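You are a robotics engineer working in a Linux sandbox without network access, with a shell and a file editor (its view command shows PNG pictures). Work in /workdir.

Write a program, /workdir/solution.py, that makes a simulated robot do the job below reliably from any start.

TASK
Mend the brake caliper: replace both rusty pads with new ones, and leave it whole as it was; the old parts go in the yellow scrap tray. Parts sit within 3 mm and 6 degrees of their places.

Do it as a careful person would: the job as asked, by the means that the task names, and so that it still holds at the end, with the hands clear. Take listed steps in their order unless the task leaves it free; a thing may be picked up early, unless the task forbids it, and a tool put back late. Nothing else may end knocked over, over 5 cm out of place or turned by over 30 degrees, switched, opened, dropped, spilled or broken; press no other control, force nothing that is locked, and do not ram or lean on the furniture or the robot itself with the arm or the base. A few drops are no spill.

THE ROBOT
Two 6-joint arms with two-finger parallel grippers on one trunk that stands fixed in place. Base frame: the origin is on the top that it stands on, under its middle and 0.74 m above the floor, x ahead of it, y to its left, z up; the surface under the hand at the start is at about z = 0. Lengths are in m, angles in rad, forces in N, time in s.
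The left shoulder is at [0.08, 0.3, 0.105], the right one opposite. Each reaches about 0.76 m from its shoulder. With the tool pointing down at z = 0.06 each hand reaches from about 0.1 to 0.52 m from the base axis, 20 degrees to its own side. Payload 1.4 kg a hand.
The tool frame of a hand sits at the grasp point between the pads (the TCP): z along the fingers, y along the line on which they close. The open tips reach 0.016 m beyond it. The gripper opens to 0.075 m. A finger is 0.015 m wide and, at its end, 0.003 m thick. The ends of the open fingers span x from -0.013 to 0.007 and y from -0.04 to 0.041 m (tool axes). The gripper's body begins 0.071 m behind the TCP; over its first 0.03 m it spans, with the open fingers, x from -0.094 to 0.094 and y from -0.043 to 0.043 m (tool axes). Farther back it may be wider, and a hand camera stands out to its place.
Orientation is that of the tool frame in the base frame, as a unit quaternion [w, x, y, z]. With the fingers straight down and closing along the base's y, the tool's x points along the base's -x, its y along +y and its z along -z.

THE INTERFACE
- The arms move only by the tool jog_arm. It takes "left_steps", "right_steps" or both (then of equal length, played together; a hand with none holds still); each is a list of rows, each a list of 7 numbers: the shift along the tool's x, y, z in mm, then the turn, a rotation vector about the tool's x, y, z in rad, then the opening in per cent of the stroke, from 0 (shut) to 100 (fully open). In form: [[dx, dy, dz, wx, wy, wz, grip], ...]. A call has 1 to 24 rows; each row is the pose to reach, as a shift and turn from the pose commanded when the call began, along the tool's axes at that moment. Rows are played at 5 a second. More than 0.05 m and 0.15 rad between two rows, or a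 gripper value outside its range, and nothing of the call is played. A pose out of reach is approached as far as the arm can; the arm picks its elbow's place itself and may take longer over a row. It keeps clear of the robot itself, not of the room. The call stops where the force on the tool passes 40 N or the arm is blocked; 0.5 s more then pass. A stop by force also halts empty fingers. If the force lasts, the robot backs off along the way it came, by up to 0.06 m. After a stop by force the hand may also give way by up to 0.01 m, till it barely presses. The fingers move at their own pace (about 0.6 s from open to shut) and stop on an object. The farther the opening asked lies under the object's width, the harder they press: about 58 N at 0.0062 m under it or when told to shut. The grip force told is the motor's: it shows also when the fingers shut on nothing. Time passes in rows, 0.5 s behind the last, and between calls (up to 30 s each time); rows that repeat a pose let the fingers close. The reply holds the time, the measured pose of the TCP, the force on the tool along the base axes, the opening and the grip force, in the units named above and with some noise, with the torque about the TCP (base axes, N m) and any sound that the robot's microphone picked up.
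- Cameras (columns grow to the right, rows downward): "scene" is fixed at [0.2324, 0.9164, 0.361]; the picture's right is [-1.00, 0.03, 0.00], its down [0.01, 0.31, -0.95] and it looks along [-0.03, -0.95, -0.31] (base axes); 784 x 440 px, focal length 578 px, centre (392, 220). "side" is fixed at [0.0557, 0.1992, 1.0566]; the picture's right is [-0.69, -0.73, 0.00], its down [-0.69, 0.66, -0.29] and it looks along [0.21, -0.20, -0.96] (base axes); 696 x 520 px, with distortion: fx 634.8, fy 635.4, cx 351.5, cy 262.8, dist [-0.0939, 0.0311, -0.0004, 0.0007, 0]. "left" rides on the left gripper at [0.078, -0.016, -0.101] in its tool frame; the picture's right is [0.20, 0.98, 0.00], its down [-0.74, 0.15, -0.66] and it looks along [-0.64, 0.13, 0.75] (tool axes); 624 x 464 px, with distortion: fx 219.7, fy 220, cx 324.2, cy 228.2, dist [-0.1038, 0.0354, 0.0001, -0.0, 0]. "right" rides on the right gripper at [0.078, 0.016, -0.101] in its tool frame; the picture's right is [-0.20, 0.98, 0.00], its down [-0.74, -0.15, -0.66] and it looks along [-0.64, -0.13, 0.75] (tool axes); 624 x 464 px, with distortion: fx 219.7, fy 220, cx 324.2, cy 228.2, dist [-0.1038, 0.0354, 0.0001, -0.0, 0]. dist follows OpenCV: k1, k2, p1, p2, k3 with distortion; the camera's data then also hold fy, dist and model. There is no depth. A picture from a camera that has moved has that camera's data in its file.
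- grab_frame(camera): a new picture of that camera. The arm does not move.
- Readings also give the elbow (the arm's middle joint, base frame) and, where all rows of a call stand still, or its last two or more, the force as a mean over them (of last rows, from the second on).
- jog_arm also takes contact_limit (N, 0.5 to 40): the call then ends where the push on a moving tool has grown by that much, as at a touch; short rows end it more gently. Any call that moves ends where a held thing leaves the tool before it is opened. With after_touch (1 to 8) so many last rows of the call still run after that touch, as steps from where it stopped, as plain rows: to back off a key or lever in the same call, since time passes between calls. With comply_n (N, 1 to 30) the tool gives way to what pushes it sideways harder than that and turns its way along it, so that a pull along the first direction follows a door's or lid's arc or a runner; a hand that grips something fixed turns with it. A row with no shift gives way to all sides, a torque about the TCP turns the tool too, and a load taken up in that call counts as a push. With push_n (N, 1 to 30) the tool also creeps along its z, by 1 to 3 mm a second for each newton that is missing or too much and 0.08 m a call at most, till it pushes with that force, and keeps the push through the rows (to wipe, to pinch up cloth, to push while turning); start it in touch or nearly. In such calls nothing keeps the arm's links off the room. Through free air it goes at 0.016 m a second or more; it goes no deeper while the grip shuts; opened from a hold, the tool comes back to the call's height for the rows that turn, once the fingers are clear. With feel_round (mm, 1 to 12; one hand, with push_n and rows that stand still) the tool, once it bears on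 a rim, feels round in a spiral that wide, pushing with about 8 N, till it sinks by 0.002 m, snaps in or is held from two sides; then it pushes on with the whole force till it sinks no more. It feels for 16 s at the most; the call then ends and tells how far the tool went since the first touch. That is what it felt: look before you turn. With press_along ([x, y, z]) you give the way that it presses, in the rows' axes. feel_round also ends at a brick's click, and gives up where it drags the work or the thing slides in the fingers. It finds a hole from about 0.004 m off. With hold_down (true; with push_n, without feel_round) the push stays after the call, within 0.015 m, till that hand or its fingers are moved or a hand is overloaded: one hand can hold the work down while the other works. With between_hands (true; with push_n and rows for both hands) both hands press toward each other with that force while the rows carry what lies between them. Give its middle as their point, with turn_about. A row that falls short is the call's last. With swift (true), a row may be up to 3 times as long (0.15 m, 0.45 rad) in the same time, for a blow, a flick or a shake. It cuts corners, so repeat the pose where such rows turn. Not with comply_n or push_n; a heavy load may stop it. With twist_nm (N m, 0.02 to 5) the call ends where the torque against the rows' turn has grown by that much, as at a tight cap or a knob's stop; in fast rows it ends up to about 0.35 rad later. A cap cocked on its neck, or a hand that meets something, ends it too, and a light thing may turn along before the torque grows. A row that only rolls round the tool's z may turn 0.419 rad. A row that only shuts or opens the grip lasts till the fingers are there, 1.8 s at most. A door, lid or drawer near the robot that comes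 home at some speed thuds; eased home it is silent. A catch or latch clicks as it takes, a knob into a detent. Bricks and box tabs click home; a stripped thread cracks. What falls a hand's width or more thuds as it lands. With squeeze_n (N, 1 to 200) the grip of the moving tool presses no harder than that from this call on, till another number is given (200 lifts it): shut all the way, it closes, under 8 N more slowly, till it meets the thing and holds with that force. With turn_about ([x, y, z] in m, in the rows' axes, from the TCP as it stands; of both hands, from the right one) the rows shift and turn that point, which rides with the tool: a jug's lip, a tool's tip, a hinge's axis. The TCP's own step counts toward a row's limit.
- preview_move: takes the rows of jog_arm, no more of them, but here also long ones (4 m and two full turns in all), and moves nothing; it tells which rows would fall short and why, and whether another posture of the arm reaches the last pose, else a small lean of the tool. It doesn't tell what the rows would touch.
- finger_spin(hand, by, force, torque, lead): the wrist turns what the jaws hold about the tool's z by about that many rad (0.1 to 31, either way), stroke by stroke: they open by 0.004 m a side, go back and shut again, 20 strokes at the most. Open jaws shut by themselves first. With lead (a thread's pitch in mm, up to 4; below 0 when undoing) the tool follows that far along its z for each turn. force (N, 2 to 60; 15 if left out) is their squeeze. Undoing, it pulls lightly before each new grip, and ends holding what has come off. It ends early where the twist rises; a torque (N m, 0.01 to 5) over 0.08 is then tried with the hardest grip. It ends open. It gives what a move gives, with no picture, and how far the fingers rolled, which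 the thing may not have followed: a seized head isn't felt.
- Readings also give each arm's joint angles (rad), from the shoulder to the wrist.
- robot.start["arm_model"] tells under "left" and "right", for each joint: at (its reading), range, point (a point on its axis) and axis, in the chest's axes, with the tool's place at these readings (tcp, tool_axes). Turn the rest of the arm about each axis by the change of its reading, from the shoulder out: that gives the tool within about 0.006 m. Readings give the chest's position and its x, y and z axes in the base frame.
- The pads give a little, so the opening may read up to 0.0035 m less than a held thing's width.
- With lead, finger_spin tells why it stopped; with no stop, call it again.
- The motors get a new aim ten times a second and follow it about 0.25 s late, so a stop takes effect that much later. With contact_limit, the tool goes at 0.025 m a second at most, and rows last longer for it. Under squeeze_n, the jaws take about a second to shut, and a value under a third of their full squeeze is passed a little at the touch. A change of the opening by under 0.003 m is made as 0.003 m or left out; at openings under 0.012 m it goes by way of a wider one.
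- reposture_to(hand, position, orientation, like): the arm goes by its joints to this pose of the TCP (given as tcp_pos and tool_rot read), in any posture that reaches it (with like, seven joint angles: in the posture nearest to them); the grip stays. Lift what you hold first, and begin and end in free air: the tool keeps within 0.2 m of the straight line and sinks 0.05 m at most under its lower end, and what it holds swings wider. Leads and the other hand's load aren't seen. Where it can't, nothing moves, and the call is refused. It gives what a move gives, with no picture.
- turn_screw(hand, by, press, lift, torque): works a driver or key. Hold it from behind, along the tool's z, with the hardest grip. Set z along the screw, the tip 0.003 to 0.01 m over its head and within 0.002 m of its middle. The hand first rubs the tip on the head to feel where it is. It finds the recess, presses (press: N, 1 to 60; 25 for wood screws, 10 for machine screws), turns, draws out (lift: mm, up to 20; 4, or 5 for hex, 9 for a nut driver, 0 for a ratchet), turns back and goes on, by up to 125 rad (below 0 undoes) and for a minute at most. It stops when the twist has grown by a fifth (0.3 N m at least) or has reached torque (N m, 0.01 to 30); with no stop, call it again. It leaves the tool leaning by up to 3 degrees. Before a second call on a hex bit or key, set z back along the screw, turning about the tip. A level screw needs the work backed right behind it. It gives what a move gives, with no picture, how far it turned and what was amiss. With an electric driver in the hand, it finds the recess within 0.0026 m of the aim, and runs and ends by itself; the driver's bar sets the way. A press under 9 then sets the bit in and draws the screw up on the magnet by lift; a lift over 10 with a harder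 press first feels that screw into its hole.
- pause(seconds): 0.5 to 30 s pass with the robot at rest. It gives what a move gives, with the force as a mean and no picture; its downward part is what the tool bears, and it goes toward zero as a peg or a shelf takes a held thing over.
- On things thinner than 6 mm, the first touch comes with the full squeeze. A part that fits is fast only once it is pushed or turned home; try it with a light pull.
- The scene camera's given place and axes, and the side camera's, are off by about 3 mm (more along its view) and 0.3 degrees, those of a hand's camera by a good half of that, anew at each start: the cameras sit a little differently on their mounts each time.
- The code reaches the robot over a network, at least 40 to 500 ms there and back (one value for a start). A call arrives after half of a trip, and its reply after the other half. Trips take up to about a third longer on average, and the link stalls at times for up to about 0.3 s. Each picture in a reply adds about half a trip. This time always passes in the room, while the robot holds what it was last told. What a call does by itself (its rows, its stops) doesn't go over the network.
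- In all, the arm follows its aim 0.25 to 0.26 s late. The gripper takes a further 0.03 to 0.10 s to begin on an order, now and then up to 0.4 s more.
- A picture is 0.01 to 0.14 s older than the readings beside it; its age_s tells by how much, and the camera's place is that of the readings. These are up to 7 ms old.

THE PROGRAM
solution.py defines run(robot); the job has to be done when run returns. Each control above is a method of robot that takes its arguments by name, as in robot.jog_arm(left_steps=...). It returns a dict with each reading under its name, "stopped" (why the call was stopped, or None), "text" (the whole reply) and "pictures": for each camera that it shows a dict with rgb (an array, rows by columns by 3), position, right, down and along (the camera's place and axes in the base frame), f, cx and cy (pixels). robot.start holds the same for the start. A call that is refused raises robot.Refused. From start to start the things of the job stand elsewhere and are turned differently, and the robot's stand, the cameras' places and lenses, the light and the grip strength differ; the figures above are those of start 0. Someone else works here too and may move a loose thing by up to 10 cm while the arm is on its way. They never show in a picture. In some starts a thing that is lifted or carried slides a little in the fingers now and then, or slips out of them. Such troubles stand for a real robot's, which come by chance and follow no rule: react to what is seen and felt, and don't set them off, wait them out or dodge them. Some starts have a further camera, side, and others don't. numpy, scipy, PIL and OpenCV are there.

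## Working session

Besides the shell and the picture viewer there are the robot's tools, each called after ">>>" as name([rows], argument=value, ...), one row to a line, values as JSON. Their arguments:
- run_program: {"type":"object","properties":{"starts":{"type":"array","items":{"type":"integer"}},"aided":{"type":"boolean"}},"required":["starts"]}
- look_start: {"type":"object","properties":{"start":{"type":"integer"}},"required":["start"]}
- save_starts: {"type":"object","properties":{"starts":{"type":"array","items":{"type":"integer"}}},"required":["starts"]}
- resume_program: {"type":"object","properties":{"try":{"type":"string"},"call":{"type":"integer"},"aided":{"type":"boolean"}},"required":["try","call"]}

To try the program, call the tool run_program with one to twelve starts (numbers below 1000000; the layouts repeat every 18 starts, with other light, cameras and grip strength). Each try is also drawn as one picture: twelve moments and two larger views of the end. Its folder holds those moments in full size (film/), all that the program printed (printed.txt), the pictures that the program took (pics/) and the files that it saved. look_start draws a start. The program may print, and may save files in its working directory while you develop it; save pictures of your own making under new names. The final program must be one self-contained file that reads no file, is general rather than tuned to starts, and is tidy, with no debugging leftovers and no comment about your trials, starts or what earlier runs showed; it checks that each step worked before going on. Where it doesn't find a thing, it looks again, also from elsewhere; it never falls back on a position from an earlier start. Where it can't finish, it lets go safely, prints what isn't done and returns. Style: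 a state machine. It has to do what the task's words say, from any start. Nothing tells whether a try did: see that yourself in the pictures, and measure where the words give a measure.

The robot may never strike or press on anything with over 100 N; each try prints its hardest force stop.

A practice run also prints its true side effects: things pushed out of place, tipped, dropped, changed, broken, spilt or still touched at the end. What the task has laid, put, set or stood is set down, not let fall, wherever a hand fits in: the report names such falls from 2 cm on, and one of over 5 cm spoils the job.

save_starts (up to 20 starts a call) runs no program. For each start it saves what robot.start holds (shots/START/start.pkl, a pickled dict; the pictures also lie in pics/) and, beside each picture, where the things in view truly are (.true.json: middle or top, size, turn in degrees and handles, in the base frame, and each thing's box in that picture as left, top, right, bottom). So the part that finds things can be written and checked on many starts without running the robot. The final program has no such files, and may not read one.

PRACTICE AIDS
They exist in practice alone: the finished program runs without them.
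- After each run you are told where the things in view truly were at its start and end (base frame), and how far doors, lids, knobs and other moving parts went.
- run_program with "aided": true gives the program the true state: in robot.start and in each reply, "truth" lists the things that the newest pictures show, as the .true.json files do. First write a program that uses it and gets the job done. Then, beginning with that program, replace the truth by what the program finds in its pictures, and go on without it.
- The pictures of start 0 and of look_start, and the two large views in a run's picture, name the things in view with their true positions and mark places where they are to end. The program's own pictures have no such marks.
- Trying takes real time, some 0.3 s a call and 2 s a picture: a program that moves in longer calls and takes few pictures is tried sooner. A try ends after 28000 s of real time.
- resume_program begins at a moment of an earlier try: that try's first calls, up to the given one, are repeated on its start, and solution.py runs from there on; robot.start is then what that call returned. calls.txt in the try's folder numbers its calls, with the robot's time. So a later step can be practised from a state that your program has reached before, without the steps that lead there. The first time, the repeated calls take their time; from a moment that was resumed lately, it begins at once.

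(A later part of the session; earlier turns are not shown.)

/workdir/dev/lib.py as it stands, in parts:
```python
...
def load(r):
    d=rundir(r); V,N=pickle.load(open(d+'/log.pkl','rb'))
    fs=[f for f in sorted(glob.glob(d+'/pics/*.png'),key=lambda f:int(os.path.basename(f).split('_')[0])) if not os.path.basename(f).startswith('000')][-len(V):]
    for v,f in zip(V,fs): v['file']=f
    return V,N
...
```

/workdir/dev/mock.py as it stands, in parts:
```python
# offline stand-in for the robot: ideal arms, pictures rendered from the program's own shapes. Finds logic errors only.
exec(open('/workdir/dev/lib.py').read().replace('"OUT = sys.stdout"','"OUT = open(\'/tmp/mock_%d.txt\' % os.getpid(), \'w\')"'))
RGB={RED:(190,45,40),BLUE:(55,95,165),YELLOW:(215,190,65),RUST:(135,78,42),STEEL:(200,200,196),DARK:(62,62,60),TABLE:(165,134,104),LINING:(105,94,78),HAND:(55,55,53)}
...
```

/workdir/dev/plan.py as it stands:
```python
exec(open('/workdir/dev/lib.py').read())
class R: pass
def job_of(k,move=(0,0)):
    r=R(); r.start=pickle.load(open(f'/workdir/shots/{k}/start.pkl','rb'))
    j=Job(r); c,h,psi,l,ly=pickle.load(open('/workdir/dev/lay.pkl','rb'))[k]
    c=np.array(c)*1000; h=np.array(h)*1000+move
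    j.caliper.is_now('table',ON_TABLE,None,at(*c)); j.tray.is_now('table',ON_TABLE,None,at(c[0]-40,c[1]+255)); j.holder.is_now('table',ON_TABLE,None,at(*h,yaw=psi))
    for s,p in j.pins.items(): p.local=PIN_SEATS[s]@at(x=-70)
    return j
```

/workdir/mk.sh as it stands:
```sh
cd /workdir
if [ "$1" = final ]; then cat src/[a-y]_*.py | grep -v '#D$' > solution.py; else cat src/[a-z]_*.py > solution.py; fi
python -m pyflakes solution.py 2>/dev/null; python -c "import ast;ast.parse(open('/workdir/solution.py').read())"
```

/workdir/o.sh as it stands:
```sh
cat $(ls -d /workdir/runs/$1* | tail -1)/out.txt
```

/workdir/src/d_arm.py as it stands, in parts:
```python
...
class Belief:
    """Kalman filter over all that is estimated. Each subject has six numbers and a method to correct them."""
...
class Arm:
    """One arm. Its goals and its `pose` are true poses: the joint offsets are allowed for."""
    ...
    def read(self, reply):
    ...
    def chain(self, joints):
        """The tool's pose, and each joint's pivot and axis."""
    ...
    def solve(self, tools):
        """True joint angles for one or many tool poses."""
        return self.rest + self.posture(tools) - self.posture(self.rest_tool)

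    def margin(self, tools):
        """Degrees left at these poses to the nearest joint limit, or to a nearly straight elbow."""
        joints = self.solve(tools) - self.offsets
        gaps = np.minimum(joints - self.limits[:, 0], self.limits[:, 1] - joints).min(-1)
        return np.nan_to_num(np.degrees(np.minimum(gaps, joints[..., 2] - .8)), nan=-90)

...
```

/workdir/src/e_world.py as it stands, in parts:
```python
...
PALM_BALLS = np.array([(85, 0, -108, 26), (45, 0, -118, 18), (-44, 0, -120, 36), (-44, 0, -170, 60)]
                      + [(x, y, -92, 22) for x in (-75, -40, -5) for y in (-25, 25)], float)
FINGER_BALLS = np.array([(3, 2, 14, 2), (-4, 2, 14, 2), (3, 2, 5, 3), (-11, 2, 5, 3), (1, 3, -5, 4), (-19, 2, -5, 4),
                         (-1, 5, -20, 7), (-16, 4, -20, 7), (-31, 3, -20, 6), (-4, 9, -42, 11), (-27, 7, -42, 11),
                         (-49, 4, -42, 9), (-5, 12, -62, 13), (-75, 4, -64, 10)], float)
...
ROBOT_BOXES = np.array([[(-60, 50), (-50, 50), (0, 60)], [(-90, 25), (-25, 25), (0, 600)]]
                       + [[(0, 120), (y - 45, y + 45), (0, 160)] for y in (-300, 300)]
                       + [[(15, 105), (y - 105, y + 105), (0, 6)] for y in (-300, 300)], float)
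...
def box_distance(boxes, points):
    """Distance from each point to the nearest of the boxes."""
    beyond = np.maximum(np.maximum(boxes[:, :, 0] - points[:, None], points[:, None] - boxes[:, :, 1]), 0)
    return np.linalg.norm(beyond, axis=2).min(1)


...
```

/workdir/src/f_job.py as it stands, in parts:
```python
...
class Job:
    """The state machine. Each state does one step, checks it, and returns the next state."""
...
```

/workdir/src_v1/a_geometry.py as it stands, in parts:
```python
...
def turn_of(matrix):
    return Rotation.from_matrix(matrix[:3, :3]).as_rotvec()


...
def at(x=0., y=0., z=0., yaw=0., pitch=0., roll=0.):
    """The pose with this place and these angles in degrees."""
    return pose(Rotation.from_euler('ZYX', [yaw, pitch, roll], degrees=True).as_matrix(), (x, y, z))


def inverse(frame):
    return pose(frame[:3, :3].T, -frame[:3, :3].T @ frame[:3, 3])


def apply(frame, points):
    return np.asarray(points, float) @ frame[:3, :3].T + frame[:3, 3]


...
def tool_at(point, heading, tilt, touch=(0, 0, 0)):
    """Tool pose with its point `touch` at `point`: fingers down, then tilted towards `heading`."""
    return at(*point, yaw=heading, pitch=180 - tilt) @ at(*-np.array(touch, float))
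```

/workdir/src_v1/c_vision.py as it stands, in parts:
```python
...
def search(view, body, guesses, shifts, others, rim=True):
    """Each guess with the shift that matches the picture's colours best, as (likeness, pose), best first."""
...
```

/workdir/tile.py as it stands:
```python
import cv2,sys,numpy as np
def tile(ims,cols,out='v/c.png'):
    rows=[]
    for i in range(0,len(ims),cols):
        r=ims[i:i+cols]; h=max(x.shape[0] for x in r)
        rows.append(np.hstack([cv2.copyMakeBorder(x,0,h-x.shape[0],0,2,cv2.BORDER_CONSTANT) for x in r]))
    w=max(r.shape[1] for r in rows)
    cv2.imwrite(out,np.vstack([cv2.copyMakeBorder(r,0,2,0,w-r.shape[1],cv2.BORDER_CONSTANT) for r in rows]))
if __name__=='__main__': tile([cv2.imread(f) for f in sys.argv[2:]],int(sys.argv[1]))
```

```bash
cd /workdir && ls runs/014_start8 runs/014_start8/film; sh o.sh 014_start8 | grep -v '^  #' | cut -c1-200 | head -230
```

```text
runs/014_start8:
calls.txt
film
film.png
log.pkl
out.txt
pics
printed.txt
solution.py

runs/014_start8/film:
00_0s.png
01_25s.png
02_41s.png
03_63s.png
04_91s.png
05_108s.png
06_139s.png
07_169s.png
08_210s.png
09_274s.png
10_322s.png
11_386s.png
== survey None None 0.0
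calibrate left 0.88 [ 4.14 -2.6  -1.36]
calibrate right 0.93 [-0.75 -0.4  -2.25]
discover caliper [(0.79, array([258., 108.,   0.]), 0), (0.66, array([258., 108.,   0.]), 10), (0.5, array([266.,  88.,   0.]), 10)]
identify [0.76 0.74 0.11 0.23]
discover tray [(0.96, array([212., 356.,   0.]), 0), (0.95, array([212., 362.,   0.]), -10), (0.93, array([230., 356.,   0.]), 10)]
identify [0.62 0.51 0.61 0.47 0.17]
discover holder [(0.85, array([164., -92.,   0.]), -20), (0.82, array([164., -94.,   0.]), -20), (0.78, array([164., -98.,   0.]), -30)]
identify [0.83 0.83 0.69 0.84 0.86]
== take pin -1 15.1
grasp pin 13.4 [0.0 0.5 -0.6 -0.1 -0.1 -0.1]
== park_pin pin -1 27.9
  slide 6 F0.0 [4.1 -0.4 -0.2 0.2 -1.4 0.4] [4.2, -0.8, 0.5]  [(0, 0, 87, 0.0, 0)]
  slide 7 F1.4 [4.1 -0.6 -0.3 0.2 -1.1 0.3] [5.9, 1.4, 0.5]  [(0, 0, 87, 0.0, -1)]
  slide 7 F2.9 [4.6 0.4 -0.2 0.5 -1.5 0.1] [5.9, -1.1, -0.5]  [(0, 0, 87, 0.0, -1)]
  slide 8 F4.5 [4.0 0.7 -0.6 0.5 -1.5 0.1] [7.6, -0.2, 1.4]  [(0, 0, 87, 0.0, -1)]
  slide 8 F5.9 [4.2 1.3 -0.6 0.8 -1.8 0.1] [10.4, 1.4, -0.2]  [(0, 0, 87, 0.0, -1)]
  slide 9 F7.5 [4.4 1.6 -0.7 1.0 -1.8 0.1] [11.1, 2.4, -0.1]  [(0, 0, 87, 0.0, -1)]
  slide 9 F9.1 [4.1 2.1 -0.8 1.1 -1.9 0.0] [10.6, 0.0, 1.1]  [(1, 0, 87, 0.0, -1)]
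  slide 10 F10.6 [3.0 2.4 -0.8 1.0 -1.9 -0.2] [12.3, -1.2, 1.4]  [(2, 0, 87, 0.0, -1)]
  slide 12 F11.7 [2.3 2.8 -0.7 1.3 -1.5 -0.4] [12.1, 2.2, 0.0]  [(5, 0, 87, 0.0, -1)]
  slide 15 F12.5 [1.2 2.8 -0.9 1.2 -1.5 -0.3] [12.7, -1.6, 3.0]  [(8, 0, 87, 0.0, 0)]
  slide 18 F13.0 [-0.1 3.2 -0.6 1.3 -1.4 -0.5] [14.3, -0.4, 0.9]  [(14, 0, 87, 0.0, 0)]
  slide 23 F13.0 [-0.0 2.8 -0.7 1.3 -1.2 -0.3] [12.2, 0.2, 1.5]  [(19, 0, 87, 0.0, 0)]
  slide 28 F13.0 [-0.5 3.3 -1.2 1.5 -1.1 -0.5] [12.7, 1.7, 0.7]  [(24, 0, 87, 0.0, 0)]
  slide 34 F12.9 [0.3 3.0 -0.8 1.4 -0.9 -0.5] [12.9, 0.6, 1.2]  [(29, 0, 87, 0.0, 0)]
  slide 38 F13.0 [-0.5 3.6 -0.7 1.4 -0.8 -0.5] [14.1, -0.6, 1.0]  [(34, 0, 87, 0.0, 0)]
  slide 44 F12.9 [-1.0 3.6 -0.8 1.6 -0.8 -0.6] [13.6, 1.0, 0.6]  [(40, 0, 87, 0.0, 0)]
  slide 49 F12.5 [-12.0 4.1 -2.9 1.3 2.4 -1.3] [4.1, -1.2, 3.7] pop [(59, 0, 85, -1.0, 3)]
  slide 67 F0.0 [-1.1 0.2 -1.4 0.0 0.6 0.2] [-0.6, -0.8, -0.9]  [(68, -1, 85, 0.0, 3)]
  slide 70 F0.0 [-0.3 -0.1 -1.6 0.0 0.6 0.1] [0.3, 1.5, -0.7]  [(69, -1, 85, 0.0, 2)]
    in hand [0.4 0.2 -0.3 0.0 -2.2 -0.5] 13.4
drawn 70.68 [(70, 0, 86, -1.0, 1)]
released 69.84 [(69, 0, 84, -1.0, 4)]
== take pin 1 51.7
grasp pin 13.4 [-0.5 -0.2 -0.3 0.0 0.3 0.1]
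== park_pin pin 1 57.5
  slide 7 F0.0 [3.9 -0.6 -0.1 -0.1 -0.7 0.3] [4.5, -1.3, 0.1]  [(0, 0, 87, 0.0, 0)]
  slide 7 F1.3 [4.2 -0.4 -0.1 -0.2 -1.2 0.2] [4.7, -3.0, 0.3]  [(0, 0, 87, 0.0, -1)]
  slide 8 F2.8 [4.6 -0.0 -0.4 -0.0 -1.3 0.2] [3.8, -0.5, 0.8]  [(0, 0, 87, 0.0, -1)]
  slide 8 F4.4 [4.0 0.7 -0.2 0.3 -1.2 0.2] [8.9, 1.7, -0.6]  [(0, 0, 87, 0.0, -1)]
  slide 9 F5.8 [3.6 1.0 -0.6 0.6 -1.7 0.1] [11.6, 0.4, 0.2]  [(1, 0, 87, 0.0, -1)]
  slide 11 F7.1 [4.4 1.4 -0.3 0.8 -1.6 0.2] [12.1, 0.5, -0.4]  [(1, 0, 87, 0.0, -1)]
  slide 11 F8.6 [3.4 2.0 -0.5 0.8 -1.6 0.0] [12.8, -0.5, -0.3]  [(2, 0, 87, 0.0, -1)]
  slide 12 F9.9 [3.1 2.3 -0.5 0.8 -1.5 -0.1] [13.1, -0.2, -0.1]  [(4, 0, 87, 0.0, -1)]
  slide 14 F11.0 [2.1 2.9 -0.7 1.0 -1.1 -0.3] [11.6, -1.0, 0.1]  [(7, 0, 87, 0.0, -1)]
  slide 17 F11.8 [0.9 3.0 -0.7 0.9 -1.0 -0.4] [12.8, -0.8, 2.9]  [(11, 0, 87, 0.0, 0)]
  slide 21 F12.1 [0.2 3.3 -0.6 1.1 -0.8 -0.5] [12.2, -0.1, 2.0]  [(16, 0, 87, 0.0, 0)]
  slide 26 F12.2 [-1.1 3.5 -1.0 1.2 -0.6 -0.6] [12.2, -0.7, 2.9]  [(22, 0, 87, 0.0, 0)]
  slide 32 F11.8 [-0.7 3.2 -0.9 1.1 -0.3 -0.4] [12.4, 0.8, 0.1]  [(27, 0, 87, 0.0, 0)]
  slide 37 F11.6 [0.8 3.3 -1.0 1.0 -0.4 -0.5] [11.2, 1.6, 0.8]  [(32, 0, 87, 0.0, 0)]
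  slide 42 F11.9 [0.3 3.8 -1.0 1.0 -0.3 -0.7] [11.4, -0.9, 2.1]  [(37, 0, 87, 0.0, 0)]
  slide 46 F12.0 [-0.5 3.9 -1.4 1.1 -0.1 -0.6] [9.5, 0.4, 3.3]  [(42, 0, 86, -1.0, 1)]
  slide 52 F11.8 [-10.3 3.9 -3.3 1.0 2.8 -1.0] [6.1, -0.1, 2.5] pop [(58, 0, 85, -1.0, 3)]
  slide 68 F0.0 [-2.5 -0.3 -0.3 -0.5 1.1 -0.1] [0.0, 0.8, 0.3]  [(69, 0, 86, 0.0, 2)]
    in hand [0.2 0.1 -0.4 0.1 -2.3 -0.5] 13.4
drawn 71.02 [(69, 0, 86, -1.0, 1)]
  slide 70 F0.0 [0.2 1.5 -0.2 0.2 -0.4 -0.2] [-2.6, -0.3, 1.4]  [(68, 0, 86, -1.0, 1)]
    in hand [0.4 0.2 -0.5 0.1 -2.4 -0.6] 13.4
drawn 69.32 [(67, 0, 86, 0.0, 1)]
released 67.58 [(67, 0, 85, 0.0, 3)]
== take spring 0 84.9
stopover left 25.0 False
grasp spring 49.3 [0.2 -0.3 0.1 0.1 -0.1 0.1]
    in hand [-0.1 -0.1 -0.3 0.1 -0.9 -0.1] 49.3
== set_down spring 0 97.2
spot [ 305. -110.] 45.0
    in hand [0.0 -0.1 -0.5 0.1 -0.4 -0.1] 49.3
bare 0.95 0.99
  lower 3 -0.8 [0.4 0.2 3.5 0.1 0.0 0.2]
  lower 0 -0.8 [0.5 -0.1 3.1 -0.1 -0.0 0.0]
  lower -2 -0.8 [1.2 -1.4 2.5 -0.4 -0.2 -0.0]
== take old pad -1 110.4
grasp old pad 4.8 [0.2 -0.0 -0.2 0.0 -0.0 -0.0]
    in hand [0.1 0.0 0.8 -0.1 -0.9 -0.1] 4.8
== lay_in_tray old pad -1 121.1
    in hand [-0.2 0.0 1.1 -0.3 -0.7 0.0] 4.8
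tray 5.85 0.71
    in hand [-0.3 -0.0 1.2 -0.4 -0.4 0.1] 4.8
  lower 11 10.9 [-0.7 6.3 30.9 2.2 -0.2 -1.1]
laid [([-50, 247, 12], -5.0, 90), ([14, 0, 63], 90.0, 0)]
== take old pad 1 134.6
RESYNC left [ -8.58 -26.77  14.76  -0.11   0.07  -0.  ]
grasp old pad 4.8 [-0.8 0.1 -0.8 0.4 -0.2 0.1]
    in hand [-0.1 0.1 -1.0 -0.3 0.2 0.0] 4.8
== lay_in_tray old pad 1 146.5
    in hand [-0.1 0.1 -1.5 -0.3 -0.1 -0.1] 4.8
tray 12.15 0.5
    in hand [-0.1 0.0 -1.0 -0.2 -0.2 -0.1] 4.8
  lower 11 -7.5 [0.1 -5.8 2.3 -2.0 -1.4 1.4]
  lower 3 -7.5 [-2.3 -1.4 1.0 -0.8 0.3 0.4]
laid [([-50, 247, 12], -5.0, 90), ([-30, 301, 15], -155.0, 86)]
== take new pad -1 163.5
grasp new pad 4.8 [-0.8 -0.9 0.3 -0.2 0.2 -0.3]
    in hand [0.6 0.2 -0.1 -0.1 0.2 0.4] 4.8
== seat_pad new pad -1 180.5
    in hand [0.8 0.2 0.1 -0.2 0.6 0.4] 4.8
    in hand [1.0 0.3 0.3 0.0 1.0 0.3] 4.8
    in hand [1.2 0.3 0.1 0.1 1.0 0.2] 4.8
  lower 42 0.3 [0.1 -0.6 42.7 -0.1 -0.0 0.1]
  lower 33 0.3 [0.2 0.2 34.1 -0.1 -0.2 0.1]
  lower 24 0.3 [0.0 -0.3 24.5 -0.2 -0.2 0.0]
  lower 15 0.3 [0.2 -0.2 16.0 -0.2 -0.1 0.1]
  lower 6 0.3 [-0.1 -0.6 7.1 -0.2 -0.1 0.1]
  lower 3 0.3 [-0.0 -0.7 4.1 -0.2 -0.1 0.1]
  lower 0 0.3 [0.4 -0.6 0.8 -0.1 -0.2 0.2]
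  lower -2 0.3 [0.2 -0.3 -1.1 -0.1 -0.2 0.2]
  lower -4 0.3 [0.2 -0.6 -1.3 -0.4 -0.4 0.1]
  lower -7 0.3 [0.4 -1.7 -2.4 -0.6 -0.3 0.2]
fitted [0.3 -0.0 0.0 -0.0 0.2 0.4] [([-14, 0, 63], -90.0, 0), ([-68, -210, 43], -108.0, 0)]
== take new pad 1 204.7
stopover right 7.39 False
grasp new pad 4.8 [0.4 -0.2 -0.5 0.3 -0.0 0.1]
    in hand [-0.2 -0.0 -0.3 -0.4 -0.3 -0.3] 4.8
== set_down new pad 1 220.5
spot [140.  10.] -120.0
    in hand [-0.2 -0.1 -0.2 -0.2 -0.3 -0.3] 4.8
bare 0.74 0.97
  lower 3 -0.4 [-0.1 -0.4 3.5 0.0 -0.1 0.1]
  lower 0 -0.4 [0.0 -0.6 1.1 0.0 -0.1 0.1]
  lower -2 -0.4 [-0.2 -0.5 0.6 0.2 -0.2 0.1]
  lower -4 -0.4 [-1.3 -0.5 -0.1 0.2 0.2 0.0]
== take new pad 1 237.3
grasp new pad 4.8 [-0.2 0.2 -0.7 -0.3 0.0 -0.2]
    in hand [0.6 0.2 -0.5 -0.1 0.4 0.4] 4.8
== seat_pad new pad 1 254.6
    in hand [0.9 0.1 -0.7 -0.0 0.5 0.4] 4.8
    in hand [1.4 0.1 -1.0 0.0 0.4 0.3] 4.8
    in hand [1.7 0.1 -1.1 -0.0 0.5 0.3] 4.8
  lower 42 -0.5 [0.6 -0.2 43.0 0.1 -0.1 -0.1]
  lower 33 -0.5 [0.5 -0.7 33.8 -0.0 -0.1 -0.2]
  lower 24 -0.5 [0.3 -0.6 24.9 0.0 -0.2 -0.2]
  lower 15 -0.5 [0.4 -0.5 16.3 -0.1 -0.3 -0.2]
  lower 6 -0.5 [0.5 -1.0 8.1 -0.1 -0.3 -0.3]
  lower 3 -0.5 [0.5 -0.9 4.7 0.0 -0.2 -0.2]
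  lower 0 -0.5 [0.7 -1.0 1.7 -0.1 -0.3 -0.2]
  lower -2 -0.5 [0.5 -0.8 0.1 -0.1 -0.3 -0.3]
  lower -4 -0.5 [-0.2 -1.7 -0.7 -0.5 -0.2 -0.3]
fitted [-0.5 0.1 -0.0 -0.1 0.3 -0.1] [([-14, 0, 63], -90.0, 0), ([14, 1, 63], 90.0, 0)]
== take spring 0 280.3
grasp spring 49.6 [0.2 0.4 -1.1 0.2 -0.0 0.0]
    in hand [-0.2 -0.1 -2.1 -0.0 0.3 -0.2] 49.6
== seat_spring spring 0 291.4
    in hand [-0.1 -0.0 -2.0 0.1 -0.1 -0.2] 49.6
    in hand [-0.2 -0.0 -2.0 0.1 -0.0 -0.2] 49.6
  lower 3 -0.5 [0.2 -0.6 3.2 -0.3 0.1 0.1]
  lower 0 -0.5 [0.4 -0.6 0.9 -0.3 -0.0 0.0]
  lower -2 -0.5 [1.3 -0.4 -1.3 -0.3 0.0 0.2]
  lower -4 -0.5 [1.1 -0.8 -1.9 -0.6 -0.3 0.1]
  lower -7 -0.5 [0.9 -1.3 -2.3 -0.7 -0.1 0.1]
spring [1.7 -0.0 -0.2 -0.1 -0.5 -0.1] [([2, 0, 87], -90.0, 0)]
== take pin -1 313.9
grasp pin 13.4 [0.7 0.2 -0.0 -0.0 -0.3 0.0]
== press_pin pin -1 322.2
  slide 65 F0.0 [-0.6 0.5 -0.4 0.4 0.0 -0.1] [-0.7, 0.9, -0.8]  [(64, 0, 86, -1.0, 1)]
  slide 61 F0.2 [0.4 0.5 -0.6 0.5 0.0 -0.1] [-1.5, -3.1, 1.4]  [(59, 0, 86, -1.0, 1)]
  slide 55 F0.1 [-0.4 0.5 -0.6 0.5 -0.0 -0.1] [-0.5, 0.8, -0.9]  [(55, 0, 86, -1.0, 1)]
  slide 51 F0.2 [-1.2 0.6 -0.7 0.5 0.3 -0.2] [-3.0, -0.6, 2.3]  [(51, 0, 86, -1.0, 1)]
  slide 47 F0.7 [-3.2 0.8 -0.9 0.4 0.8 -0.4] [-4.8, 1.8, 0.9]  [(50, 0, 86, -1.0, 1)]
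  slide 45 F1.9 [-4.1 0.3 -0.5 0.1 1.0 -0.1] [-2.6, 0.3, 0.8]  [(49, 0, 86, -1.0, 1)]
  slide 44 F3.4 [-3.7 0.2 -0.1 -0.0 1.6 -0.0] [-7.2, 1.2, 1.4]  [(48, 0, 86, 0.0, 1)]
  slide 43 F4.8 [-2.7 -0.3 0.2 -0.3 1.3 0.0] [-6.1, -1.8, 2.4]  [(46, 0, 86, 0.0, 1)]
  slide 41 F5.8 [-2.0 -0.4 -0.1 -0.2 1.0 0.2] [-7.8, -1.5, 0.7]  [(43, 0, 86, 0.0, 1)]
  slide 38 F6.5 [-3.2 -0.5 0.3 -0.1 1.5 0.1] [-7.3, -0.6, 2.6]  [(42, 0, 86, 0.0, 1)]
  slide 36 F7.7 [-4.1 -0.6 -0.1 -0.4 1.6 0.0] [-12.0, -1.5, 4.6]  [(42, 0, 86, 0.0, 1)]
  slide 36 F9.2 [-3.6 -1.1 0.2 -0.3 1.8 0.2] [-14.1, 1.7, -0.2]  [(41, 0, 86, 0.0, 1)]
  slide 35 F10.5 [-3.5 -0.8 0.4 -0.4 1.8 0.3] [-12.8, -0.1, 0.6]  [(40, 0, 86, 0.0, 1)]
  slide 33 F11.8 [-2.5 -1.4 0.5 -0.7 1.7 0.4] [-13.3, -1.1, -1.0]  [(38, 0, 87, 0.0, 1)]
  slide 31 F12.7 [-1.0 -1.3 1.0 -0.6 1.7 0.4] [-13.0, -1.1, -1.2]  [(34, 0, 87, 0.0, 1)]
  slide 27 F13.1 [-0.3 -1.1 1.4 -0.7 1.1 0.4] [-12.1, -0.1, -1.3]  [(29, 0, 87, 0.0, 0)]
  slide 22 F13.2 [0.1 -1.2 1.2 -0.6 0.9 0.5] [-13.6, 1.5, -1.7]  [(24, 0, 87, 0.0, 0)]
  slide 17 F13.2 [0.6 -0.9 1.2 -0.4 0.8 0.4] [-12.6, -1.0, -1.1]  [(18, 0, 87, 0.0, 0)]
  slide 12 F13.0 [0.4 -1.1 0.8 -0.5 0.6 0.4] [-13.6, 2.1, -2.3]  [(13, 0, 87, 0.0, 0)]
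  slide 6 F12.9 [0.9 -0.9 1.6 -0.5 0.6 0.4] [-12.4, -2.5, -0.7]  [(7, 0, 87, 0.0, 0)]
  slide 1 F12.6 [-0.0 -0.5 1.3 -0.6 0.6 0.4] [-13.8, 0.0, -1.1]  [(2, 0, 87, 0.0, 0)]
  slide -4 F12.7 [-2.3 -0.7 1.5 -0.7 1.4 0.1] [-17.6, 2.0, -1.6] snap [(0, 0, 87, 0.0, 0)]
released 1.45 [(0, 0, 87, 0.0, 0)]
== take pin 1 348.1
grasp pin 13.4 [-0.5 -0.8 -0.7 0.2 0.0 0.3]
== press_pin pin 1 354.8
  slide 63 F0.0 [-0.5 0.8 -0.0 0.1 0.1 -0.3] [-0.8, 0.6, -1.2]  [(63, 0, 87, -1.0, 1)]
  slide 59 F0.2 [0.2 0.5 0.4 0.2 0.2 -0.4] [-0.3, -0.2, -1.3]  [(58, 0, 87, -1.0, 0)]
  slide 54 F0.1 [-0.1 0.7 0.1 -0.1 0.1 -0.2] [-1.2, -1.8, -1.9]  [(53, 1, 87, 0.0, 0)]
  slide 49 F0.2 [-2.2 0.7 0.2 -0.1 0.8 -0.1] [-2.6, -0.5, 0.8]  [(50, 1, 87, 0.0, 0)]
  slide 46 F1.0 [-3.8 0.9 -0.4 -0.3 1.4 -0.3] [-2.1, -2.1, 0.8]  [(49, 1, 87, -1.0, 0)]
  slide 45 F2.4 [-3.3 0.4 -0.2 -0.3 1.4 -0.3] [-4.0, 2.0, -2.5]  [(48, 1, 87, -1.0, 0)]
  slide 44 F3.7 [-1.5 -0.5 -0.1 -0.3 1.0 0.1] [-4.3, 0.6, -1.4]  [(45, 0, 87, 0.0, 0)]
  slide 40 F4.3 [-2.7 0.1 -0.1 -0.4 0.9 -0.1] [-7.8, -2.2, 0.8]  [(43, 0, 87, -1.0, 0)]
  slide 38 F5.3 [-3.9 0.1 -0.6 -0.6 1.6 -0.3] [-10.3, -0.5, 2.2]  [(42, 1, 87, -1.0, 1)]
  slide 37 F6.7 [-4.4 -0.1 -0.4 -0.5 2.0 -0.3] [-11.5, 1.8, -1.7]  [(42, 1, 87, -1.0, 1)]
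  slide 37 F8.3 [-4.2 -0.4 -0.4 -0.5 1.9 -0.2] [-14.0, -2.1, 3.8]  [(42, 1, 87, -1.0, 1)]
  slide 36 F9.9 [-2.6 -0.9 0.3 -0.8 1.9 0.1] [-12.0, -1.3, -1.4]  [(39, 0, 87, -1.0, 0)]
  slide 34 F10.8 [-2.1 -1.3 0.5 -0.8 1.4 0.2] [-11.0, 0.4, 0.0]  [(37, 0, 87, 0.0, 0)]
  slide 31 F11.6 [-0.9 -1.5 0.8 -0.9 0.9 0.3] [-12.0, 1.0, -1.8]  [(33, 0, 87, 0.0, 0)]
  slide 27 F11.9 [1.0 -1.6 1.4 -0.9 0.7 0.6] [-10.2, -1.3, -0.3]  [(27, 0, 87, 0.0, -1)]
  slide 21 F11.6 [-1.0 -1.2 1.2 -0.9 0.7 0.3] [-12.4, 0.4, -2.7]  [(23, 0, 87, 0.0, -1)]
  slide 17 F12.0 [0.2 -1.1 1.0 -0.8 0.9 0.2] [-13.1, 1.0, -2.6]  [(18, 0, 87, 0.0, -1)]
  slide 12 F11.9 [-0.0 -1.0 1.0 -1.1 0.6 0.4] [-13.6, -0.2, -2.7]  [(13, 0, 87, 0.0, -1)]
  slide 7 F11.9 [-0.6 -0.9 0.8 -0.9 0.8 0.4] [-12.7, 0.6, -4.6]  [(9, 0, 87, 0.0, -1)]
  slide 3 F12.2 [-0.8 -1.2 0.9 -1.0 1.1 0.5] [-10.3, -1.0, -0.7]  [(5, 0, 87, 0.0, -1)]
  slide -1 F12.5 [-1.2 -1.1 1.0 -1.1 1.2 0.4] [-13.9, 0.1, -4.4] snap [(1, 0, 87, 0.0, -1)]
released 1.85 [(1, 0, 87, 0.0, -1)]
== inspect pin 1 380.0
cpu 23.48 clock 385.7
```

View /workdir/start0/pics/000_scene.png

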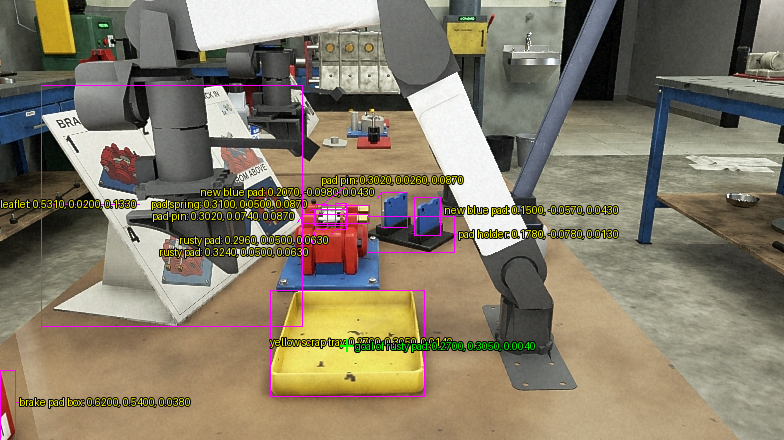

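```bash
cd /workdir && awk 'NR>=118 && NR<=145' runs/014_start8/calls.txt | cut -c1-260; for r in 014_start1 014_start4 013_start8 013_start1 013_start4; do echo $r; sh o.sh $r | grep -A4 -E '^tray|RESYNC' | grep -v '^  #' | cut -c1-160; done
```

```text
118 134.6 s jog_arm
119 134.7 s grab_frame
120 139.3 s jog_arm
121 140.6 s jog_arm
122 140.7 s grab_frame
123 142.2 s jog_arm
124 142.3 s grab_frame
125 144.1 s jog_arm
126 146.5 s jog_arm
127 146.6 s grab_frame
128 149.8 s jog_arm
129 149.9 s grab_frame
130 155.8 s jog_arm
131 156.6 s jog_arm
132 156.7 s grab_frame
133 158.4 s jog_arm
134 159.2 s jog_arm
135 160.1 s jog_arm
136 161.5 s jog_arm
137 163.5 s jog_arm
138 163.6 s grab_frame
139 169.4 s jog_arm
140 171.4 s jog_arm
141 171.6 s grab_frame
142 173.4 s jog_arm
143 173.5 s grab_frame
144 175.0 s jog_arm
145 175.1 s grab_frame
014_start1
tray 25.0 0.5
    in hand [-1.4 -0.1 2.2 -0.1 -2.1 0.3] 4.7
--
tray 25.0 0.5
    in hand [0.3 -0.1 0.7 0.4 0.2 -0.3] 4.7
  lower 11 -7.4 [-0.6 -3.6 3.8 -1.7 0.6 -0.3]
014_start4
tray 5.4 0.71
    in hand [-1.1 -0.1 0.3 -0.2 -1.1 0.0] 4.8
--
RESYNC left [ -7.42 -17.39  10.2   -0.09   0.05   0.  ]
--
tray 13.34 0.71
    in hand [0.0 -0.1 -1.3 0.1 -0.6 -0.3] 4.8
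013_start8
013_start1
013_start4
```

```bash
cd /workdir && python - <<'E'
import pickle,numpy as np
np.set_printoptions(precision=3,suppress=True,linewidth=200)
s=pickle.load(open('shots/8/start.pkl','rb'))
for k,v in s['arm_model']['left'].items(): print(k,np.array(v))
print(s.keys())
for k,l in enumerate(pickle.load(open('dev/lay.pkl','rb'))): print(k,l)
E
```

```text
at [0.006 0.074 0.    1.685 1.387 1.568 0.007]
range [[-2.583  3.019]
 [-1.536  2.059]
 [ 0.     0.   ]
 [ 0.035  3.054]
 [-1.536  1.536]
 [ 0.035  3.107]
 [-2.059  2.059]]
point [[ 0.06   0.3   -0.041]
 [ 0.08   0.3    0.   ]
 [ 0.08   0.3    0.   ]
 [ 0.099  0.3    0.263]
 [ 0.351  0.298  0.277]
 [ 0.391  0.298  0.202]
 [ 0.351  0.298  0.167]]
axis [[ 0.     0.    -1.   ]
 [ 0.006  1.     0.   ]
 [ 0.     0.     0.   ]
 [ 0.006  1.     0.   ]
 [ 0.006  1.     0.   ]
 [ 1.    -0.006 -0.004]
 [ 0.004  0.003  1.   ]]
slides [False False False False False False False]
tcp [0.306 0.298 0.036]
tool_axes [[-1.    -0.001  0.004]
 [-0.001  1.    -0.003]
 [-0.004 -0.003 -1.   ]]
dict_keys(['stopped', 'text', 'clock', 'left_tcp_pos', 'left_tool_rot', 'left_force', 'left_ft_torque', 'left_grip_width', 'left_grip_force', 'left_joint angles', 'left_elbow', 'right_tcp_pos', 'right_tool_rot', 'right_force', 'right_ft_torque', 'right_grip_width', 'right_grip_force', 'right_joint angles', 'right_elbow', 'chest position', 'chest axes', 'pictures', 'arm_model'])
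0 ([0.31, 0.05], [0.178, -0.078], -36.0, [0.531, 0.02], -15.0)
1 ([0.36, 0.1], [0.241, -0.105], 0.0, [0.55, 0.222], -2.0)
2 ([0.36, -0.05], [0.393, -0.261], 6.0, [0.595, 0.104], 4.0)
3 ([0.31, -0.05], [0.365, -0.307], 11.0, [0.528, 0.017], -6.0)
4 ([0.26, 0.1], [0.336, -0.081], 2.0, [0.464, 0.237], 7.0)
5 ([0.36, 0.1], [0.328, -0.138], -3.0, [0.572, 0.16], 17.0)
6 ([0.36, 0.1], [0.282, -0.156], 24.0, [0.631, 0.219], 1.0)
7 ([0.36, 0.15], [0.197, -0.061], 40.0, [0.608, 0.173], 0.0)
8 ([0.26, 0.1], [0.159, -0.099], -18.0, [0.471, 0.099], 2.0)
9 ([0.26, 0.05], [0.346, -0.208], 30.0, [0.484, 0.13], -5.0)
10 ([0.26, 0.1], [0.147, -0.054], -29.0, [0.466, 0.25], 12.0)
11 ([0.31, 0.05], [0.23, -0.136], 38.0, [0.545, 0.166], -6.0)
12 ([0.31, 0.05], [0.331, -0.149], 0.0, [0.574, 0.051], -2.0)
13 ([0.36, 0.1], [0.217, -0.089], 23.0, [0.572, 0.194], -6.0)
14 ([0.36, 0.05], [0.348, -0.175], 10.0, [0.579, 0.148], 1.0)
15 ([0.36, 0.15], [0.312, -0.106], -25.0, [0.559, 0.136], 12.0)
16 ([0.36, 0.15], [0.385, -0.078], 12.0, [0.581, 0.305], 7.0)
17 ([0.31, 0.0], [0.3, -0.201], 26.0, [0.549, 0.014], -10.0)
```

```bash
cd /workdir && cat > src/y_test.py <<'E'

def run(robot):
    job = Job(robot); arm = job.left
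    rng = np.random.default_rng(0); res = []
    while len(res) < 160:
        T = tool_at((rng.uniform(130, 300), rng.uniform(250, 430), rng.uniform(30, 90)), rng.uniform(-180, 180), rng.uniform(0, 70)) @ at(yaw=rng.uniform(-180, 180))
        if arm.margin(T) < 3: continue
        f = inverse(arm.command) @ T
        try:
            r = robot.preview_move(left_steps=[[*f[:3, 3].tolist(), *turn_of(f).tolist(), 100]])
        except robot.Refused as e:
            r = dict(text='REFUSED ' + str(e))
        res.append((T, arm.solve(T), arm.margin(T), {k: v for k, v in r.items() if k != 'pictures'}))
    pickle.dump(res, open('prev.pkl', 'wb'))
E
sh mk.sh; rm src/y_test.py
```

```text
(no output)
```

>>> run_program(starts=[8], aided=true)

```text
start 8: the program ran to its end; ended at 19 s after 160 calls; force stops 0; side effects: none; picture: runs/016_start8/film.png
truly, at the start (base frame, m): new blue pad middle [0.125, -0.088, 0.043], turned -108.0 degrees; new blue pad middle [0.192, -0.11, 0.043], turned -108.0 degrees; pad spring middle [0.26, 0.1, 0.087], turned -90.0 degrees; pad pin middle [0.252, 0.124, 0.087], turned -90.0 degrees; pad pin middle [0.252, 0.076, 0.087], turned -90.0 degrees; rusty pad middle [0.246, 0.1, 0.063], turned -90.0 degrees; rusty pad middle [0.274, 0.1, 0.063], turned 90.0 degrees; scrap top [0.22, 0.355, 0.004], turned -90.0 degrees; yellow scrap tray middle [0.22, 0.355, 0.014], turned -90.0 degrees; brake fluid bottle middle [0.58, -0.32, 0.088], turned -90.0 degrees; copper grease can middle [0.57, -0.42, 0.108], turned -105.0 degrees; leaflet middle [0.471, 0.099, 0.133], turned -88.0 degrees; pad holder middle [0.159, -0.099, 0.013], turned -108.0 degrees; engine oil bottle middle [0.57, -0.65, 0.112],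 turned -82.0 degrees; brake pad box middle [0.57, 0.59, 0.038], turned -86.0 degrees
truly, at the end (base frame, m): new blue pad middle [0.125, -0.088, 0.043], turned -108.0 degrees; new blue pad middle [0.192, -0.11, 0.043], turned -108.0 degrees; pad spring middle [0.26, 0.1, 0.087], turned -90.0 degrees; pad pin middle [0.252, 0.124, 0.087], turned -90.0 degrees; pad pin middle [0.252, 0.076, 0.087], turned -90.0 degrees; rusty pad middle [0.246, 0.1, 0.063], turned -90.0 degrees; rusty pad middle [0.274, 0.1, 0.063], turned 90.0 degrees; scrap top [0.22, 0.355, 0.004], turned -90.0 degrees; yellow scrap tray middle [0.22, 0.355, 0.014], turned -90.0 degrees; brake fluid bottle middle [0.58, -0.32, 0.088], turned -90.0 degrees; copper grease can middle [0.57, -0.42, 0.108], turned -105.0 degrees; leaflet middle [0.471, 0.099, 0.133], turned -88.0 degrees; pad holder middle [0.159, -0.099, 0.013], turned -108.0 degrees; engine oil bottle middle [0.57, -0.65, 0.112], turned -82.0 degrees; brake pad box middle [0.57, 0.59, 0.038], turned -86.0 degrees
```

```bash
cd /workdir && python - <<'E'
exec(open('/workdir/dev/lib.py').read())
res=pickle.load(open('runs/016_start8/prev.pkl','rb'))
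import collections,re
print(res[0][3])
c=collections.Counter(re.sub(r'[-\d.]+','N',r[3]['text']) for r in res)
for k,v in c.most_common(): print(v,k[:400])
E
```

```text
{'stopped': None, 'text': 'every row is in reach', 'every row is in reach': '', 'truth': [{'name': 'new blue pad', 'centre': [0.125, -0.088, 0.043], 'size': [0.068, 0.015, 0.066], 'yaw': -108.0, 'tilt': 0, 'foot_top_z': [0.01, 0.076]}, {'name': 'new blue pad', 'centre': [0.192, -0.11, 0.043], 'size': [0.068, 0.015, 0.066], 'yaw': -108.0, 'tilt': 0, 'foot_top_z': [0.01, 0.076]}, {'name': 'pad spring', 'centre': [0.26, 0.1, 0.087], 'size': [0.072, 0.05, 0.013], 'yaw': -90.0, 'tilt': 0, 'foot_top_z': [0.081, 0.094]}, {'name': 'pad pin', 'centre': [0.252, 0.124, 0.087], 'size': [0.015, 0.015, 0.103], 'yaw': -90.0, 'tilt': 90, 'foot_top_z': [0.08, 0.095]}, {'name': 'pad pin', 'centre': [0.252, 0.076, 0.087], 'size': [0.015, 0.015, 0.103], 'yaw': -90.0, 'tilt': 90, 'foot_top_z': [0.08, 0.095]}, {'name': 'rusty pad', 'centre': [0.246, 0.1, 0.063], 'size': [0.068, 0.015, 0.066], 'yaw': -90.0, 'tilt': 0, 'foot_top_z': [0.03, 0.096]}, {'name': 'rusty pad', 'centre': [0.274, 0.1, 0.063], 'size': [0.068, 0.015, 0.066], 'yaw': 90.0, 'tilt': 0, 'foot_top_z': [0.03, 0.096]}, {'name': 'scrap', 'top': [0.22, 0.355, 0.004], 'size': [0.194, 0.154], 'yaw': -90.0}, {'name': 'yellow scrap tray', 'centre': [0.22, 0.355, 0.014], 'size': [0.2, 0.16, 0.028], 'yaw': -90.0, 'tilt': 0, 'foot_top_z': [0.0, 0.028]}, {'name': 'brake fluid bottle', 'centre': [0.58, -0.32, 0.088], 'size': [0.068, 0.068, 0.175], 'yaw': -90.0, 'tilt': 0, 'foot_top_z': [0.0, 0.175]}, {'name': 'copper grease can', 'centre': [0.57, -0.42, 0.108], 'size': [0.065, 0.065, 0.215], 'yaw': -105.0, 'tilt': 0, 'foot_top_z': [0.0, 0.215]}, {'name': 'leaflet', 'centre':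 [0.471, 0.099, 0.133], 'size': [0.42, 0.193, 0.265], 'yaw': -88.0, 'tilt': 0, 'foot_top_z': [0.0, 0.265]}, {'name': 'pad holder', 'centre': [0.159, -0.099, 0.013], 'size': [0.09, 0.14, 0.026], 'yaw': -108.0, 'tilt': 0, 'foot_top_z': [0.0, 0.026]}, {'name': 'engine oil bottle', 'centre': [0.57, -0.65, 0.112], 'size': [0.1, 0.06, 0.224], 'yaw': -82.0, 'tilt': 0, 'foot_top_z': [0.0, 0.224]}, {'name': 'brake pad box', 'centre': [0.57, 0.59, 0.038], 'size': [0.17, 0.09, 0.075], 'yaw': -86.0, 'tilt': 0, 'foot_top_z': [0.0, 0.075]}]}
105 every row is in reach
33 left hand would fall short: row N (row N: the arm would meet the robot's body; short by N m and N rad; no clear posture reaches the last pose from here; it does with the tool turned by [N, N, N] rad about the base axes)
19 left hand would fall short: row N (row N: the arm would meet the robot's body; short by N m and N rad; no clear posture reaches the last pose from here)
2 left hand would fall short: row N (row N: joint N at its end (N is at the shoulder); short by N m and N rad; another posture of the arm reaches the last pose)
1 left hand would fall short: row N (row N: the arm would meet the robot's body; short by N m and N rad; another posture of the arm reaches the last pose)
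```

```bash
cd /workdir && python - <<'E'
exec(open('/workdir/dev/lib.py').read())
exec(open('/workdir/dev/plan.py').read()) if False else None
res=pickle.load(open('runs/016_start8/prev.pkl','rb'))
class R: start=pickle.load(open('shots/8/start.pkl','rb'))
arm=Arm(R,'left',Belief())
import re
rows=[]
for T,j,m,r in res:
    ok='every row' in r['text']
    sh=re.search(r'short by ([\d.]+) m',r['text'])
    balls=np.vstack([PALM_BALLS,FINGER_BALLS+(0,37,0,0),(FINGER_BALLS+(0,37,0,0))*(1,-1,1,1)])
    c=apply(T,balls[:,:3]); g=(box_distance(ROBOT_BOXES,c)-balls[:,3])
    _,piv,_=arm.chain(j)
    w=piv[4]; 
    hd=np.hypot(*(c[:,:2]-[60,300]).T)-balls[:,3]
    rows.append((ok,float(sh.group(1))*1000 if sh else 0,g.min(),hd.min(),np.hypot(*(w[:2]-[60,300])),np.hypot(*(piv[3][:2]-[60,300])),np.hypot(*(T[:2,3]-[60,300])),m,np.degrees(j[2]),'joint' in r['text']))
rows=np.array(rows,float)
np.set_printoptions(precision=0,suppress=True,threshold=100000)
o=np.argsort(rows[:,3])
print(rows[o][:110])
E
```

```text
[[  0.  92. -26. -22.  77.  24. 107.   8. 154.   0.]
 [  0.  91. -26. -11. 132.  89.  73.  20. 153.   0.]
 [  0. 103. -38.  -8. 127. 140. 133.  13. 162.   0.]
 [  0.  54. -22.  -6. 137. 142.  77.   3. 152.   0.]
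 [  0.   7. -60.  -0.  96.  25. 170.   7. 168.   0.]
 [  0.  59. -26.   4. 184. 192.  94.  10. 145.   0.]
 [  0.  17. -22.   5. 104.  50. 131.  17. 153.   0.]
 [  1.   0. -20.   7. 105.  42. 161.  17. 157.   0.]
 [  0. 103. -26.   8. 105.  40. 142.  16. 159.   0.]
 [  1.   0.   1.   8. 200. 162. 113.  17. 135.   0.]
 [  1.   0. -14.  10. 105.  30. 185.   7. 158.   0.]
 [  0.  19. -26.  12. 118. 123. 125.  12. 163.   0.]
 [  0.  46. -26.  13. 179. 125. 140.  26. 149.   0.]
 [  0.  77. -34.  13. 108. 108. 135.  11. 162.   0.]
 [  0.  21. -22.  16. 114.  51. 162.  12. 160.   0.]
 [  0.  10. -14.  17. 116.  56. 131.  17. 145.   0.]
 [  0.  50. -26.  17. 178. 170. 166.  18. 157.   0.]
 [  0.  23. -13.  18. 117.  60. 138.   6. 154.   0.]
 [  0.  61. -28.  18. 115.  47. 160.   8. 167.   0.]
 [  0.  24. -26.  19. 210. 169. 138.  30. 141.   0.]
 [  0.  24. -22.  19. 126.  72.  92.  21. 150.   0.]
 [  0.  69. -26.  19. 134.  94.  98.  14. 149.   0.]
 [  0.  46. -26.  19. 201. 207.  98.   9. 140.   0.]
 [  0.  41. -22.  20. 119.  70.  97.  17. 151.   0.]
 [  0.   5. -26.  21. 120.  84. 164.  14. 161.   0.]
 [  0.  47. -22.  21. 121.  71. 118.  20. 155.   0.]
 [  0.  35. -22.  22. 153. 166. 101.   3. 149.   0.]
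 [  0.  31. -21.  24. 123.  67. 134.  19. 156.   0.]
 [  0.  30. -28.  24. 124.  83. 136.  12. 163.   0.]
 [  0.  59. -21.  25. 183. 176.  99.  12. 144.   0.]
 [  0.  55. -18.  25. 124.  86. 104.   8. 153.   0.]
 [  1.   0. -41.  25. 117.  39. 207.   4. 171.   0.]
 [  0.  40. -22.  26. 126.  81. 102.  18. 152.   0.]
 [  0.  45. -19.  27. 146. 110.  79.  18. 149.   0.]
 [  0.  33.  -9.  28. 208. 175. 121.  16. 134.   0.]
 [  0.  57. -18.  28. 159. 142.  95.  20. 155.   0.]
 [  0.  21. -22.  29. 135. 160. 136.  11. 157.   0.]
 [  0.  41.  -2.  29. 124.  53. 175.  19. 156.   0.]
 [  0.  45. -26.  30. 136.  59. 181.  19. 156.   0.]
 [  0.  41. -13.  31. 178. 231.  95.  19. 145.   0.]
 [  1.   0.  -4.  33. 227. 189. 143.  21. 131.   0.]
 [  0.  14. -11.  36. 135.  93. 114.   9. 141.   0.]
 [  1.   0.  16.  39. 137.  72. 166.  26. 149.   0.]
 [  0.  29. -13.  42. 186. 183. 101.  20. 148.   0.]
 [  0.   6. -21.  44. 248. 231. 121.  23. 134.   0.]
 [  0.  13.  -7.  45. 213. 212.  91.   7. 135.   0.]
 [  0.  24. -13.  45. 174. 151.  83.  12. 142.   0.]
 [  1.   0.  10.  46. 216. 208.  86.   7. 133.   0.]
 [  1.   0.  -4.  50. 234. 248.  78.  13. 136.   0.]
 [  0.  32.   3.  51. 185. 206. 147.  24. 150.   0.]
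 [  1.   0.  -2.  54. 258. 305.  81.   6. 127.   0.]
 [  1.   0. -15.  55. 148.  70. 236.   8. 167.   0.]
 [  0.  20.  -5.  55. 177. 162. 107.   9. 141.   0.]
 [  1.   0.  -0.  56. 155. 114. 201.  13. 162.   0.]
 [  1.   0.  -4.  56. 229. 264.  98.   9. 136.   0.]
 [  0.  17.  -7.  56. 199. 186.  99.  14. 140.   0.]
 [  0.  60. -18.  56. 156. 123. 156.  18. 157.   0.]
 [  1.   0.   5.  58. 219. 163. 178.  34. 136.   0.]
 [  1.   0.  10.  58. 253. 224. 150.  19. 127.   0.]
 [  0.  14. -17.  58. 207. 140. 204.  27. 148.   0.]
 [  0.  21. -15.  58. 240. 270.  94.  11. 134.   0.]
 [  0.  29.  -7.  60. 172. 172. 140.  21. 152.   0.]
 [  0.   5.  -7.  60. 171. 132. 109.  15. 138.   0.]
 [  1.   0.  15.  61. 155.  78. 234.  17. 156.   0.]
 [  0.  19.  12.  62. 232. 258. 122.   4. 134.   0.]
 [  1.   0.  -9.  63. 161.  99. 214.   5. 160.   0.]
 [  1.   0.  -7.  64. 204. 162. 139.  18. 132.   0.]
 [  1.   0.  -3.  65. 165. 119. 138.  19. 141.   0.]
 [  1.   0.   5.  68. 205. 184. 112.  13. 137.   0.]
 [  1.   0.   8.  68. 207. 145. 191.  27. 148.   0.]
 [  1.   0.  -1.  71. 211. 209. 114.   7. 138.   0.]
 [  1.   0.   9.  72. 194. 205. 147.   8. 142.   0.]
 [  1.   0.  11.  72. 221. 153. 229.  26. 149.   0.]
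 [  0.  21.   5.  72. 201. 158. 201.  19. 147.   0.]
 [  1.   0.  26.  73. 170. 100. 196.  26. 149.   0.]
 [  1.   0.  14.  74. 278. 264. 162.  22. 128.   0.]
 [  1.   0.   3.  77. 261. 232. 180.  34. 135.   0.]
 [  1.   0.  10.  79. 173.  97. 217.  18. 157.   0.]
 [  1.   0.  12.  80. 192. 151. 131.  29. 146.   0.]
 [  1.   0.  10.  81. 215. 194. 129.  18. 137.   0.]
 [  1.   0.  37.  82. 181. 134. 178.  25. 142.   0.]
 [  0.  30.  22.  84. 210. 222. 152.  21. 144.   0.]
 [  1.   0.  25.  88. 232. 177. 202.  34. 141.   0.]
 [  1.   0.  37.  88. 279. 278. 134.  11. 123.   0.]
 [  1.   0.  25.  89. 283. 244. 201.  35. 128.   0.]
 [  1.   0.  31.  91. 191. 147. 167.  29. 144.   0.]
 [  1.   0.  23.  96. 276. 231. 209.  30. 124.   0.]
 [  1.   0.  27.  97. 291. 302. 202.  11. 122.   0.]
 [  1.   0.  26.  97. 199. 183. 174.  25. 146.   0.]
 [  1.   0.  33.  99. 225. 213. 150.  10. 132.   0.]
 [  1.   0.  36. 100. 216. 197. 177.  25. 143.   0.]
 [  1.   0.  42. 101. 253. 206. 195.  29. 129.   0.]
 [  0.  13.  27. 101. 242. 283. 152.  10. 132.   0.]
 [  1.   0.  43. 102. 289. 277. 170.  20. 125.   0.]
 [  1.   0.  39. 103. 296. 261. 234.  41. 130.   0.]
 [  1.   0.  42. 103. 302. 274. 198.  16. 115.   0.]
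 [  1.   0.  46. 104. 248. 214. 163.  19. 127.   0.]
 [  1.   0.  36. 104. 269. 228. 195.  27. 126.   0.]
 [  1.   0.  34. 104. 203. 170. 222.  18. 157.   0.]
 [  1.   0.  35. 107. 252. 202. 201.  29. 127.   0.]
 [  1.   0.  46. 109. 209. 151. 211.  29. 146.   0.]
 [  1.   0.  39. 110. 209. 169. 188.  15. 138.   0.]
 [  1.   0.  50. 110. 273. 254. 161.  17. 125.   0.]
 [  1.   0.  36. 110. 264. 249. 148.  22. 130.   0.]
 [  1.   0.  49. 111. 261. 229. 172.  26. 130.   0.]
 [  0. 141.  50. 112. 240. 286. 175.   4. 131.   1.]
 [  1.   0.  41. 112. 227. 187. 163.  18. 128.   0.]
 [  1.   0.  51. 113. 216. 171. 176.  27. 136.   0.]
 [  1.   0.  54. 114. 290. 247. 228.  29. 121.   0.]
 [  1.   0.  43. 114. 214. 166. 190.  34. 141.   0.]]
```

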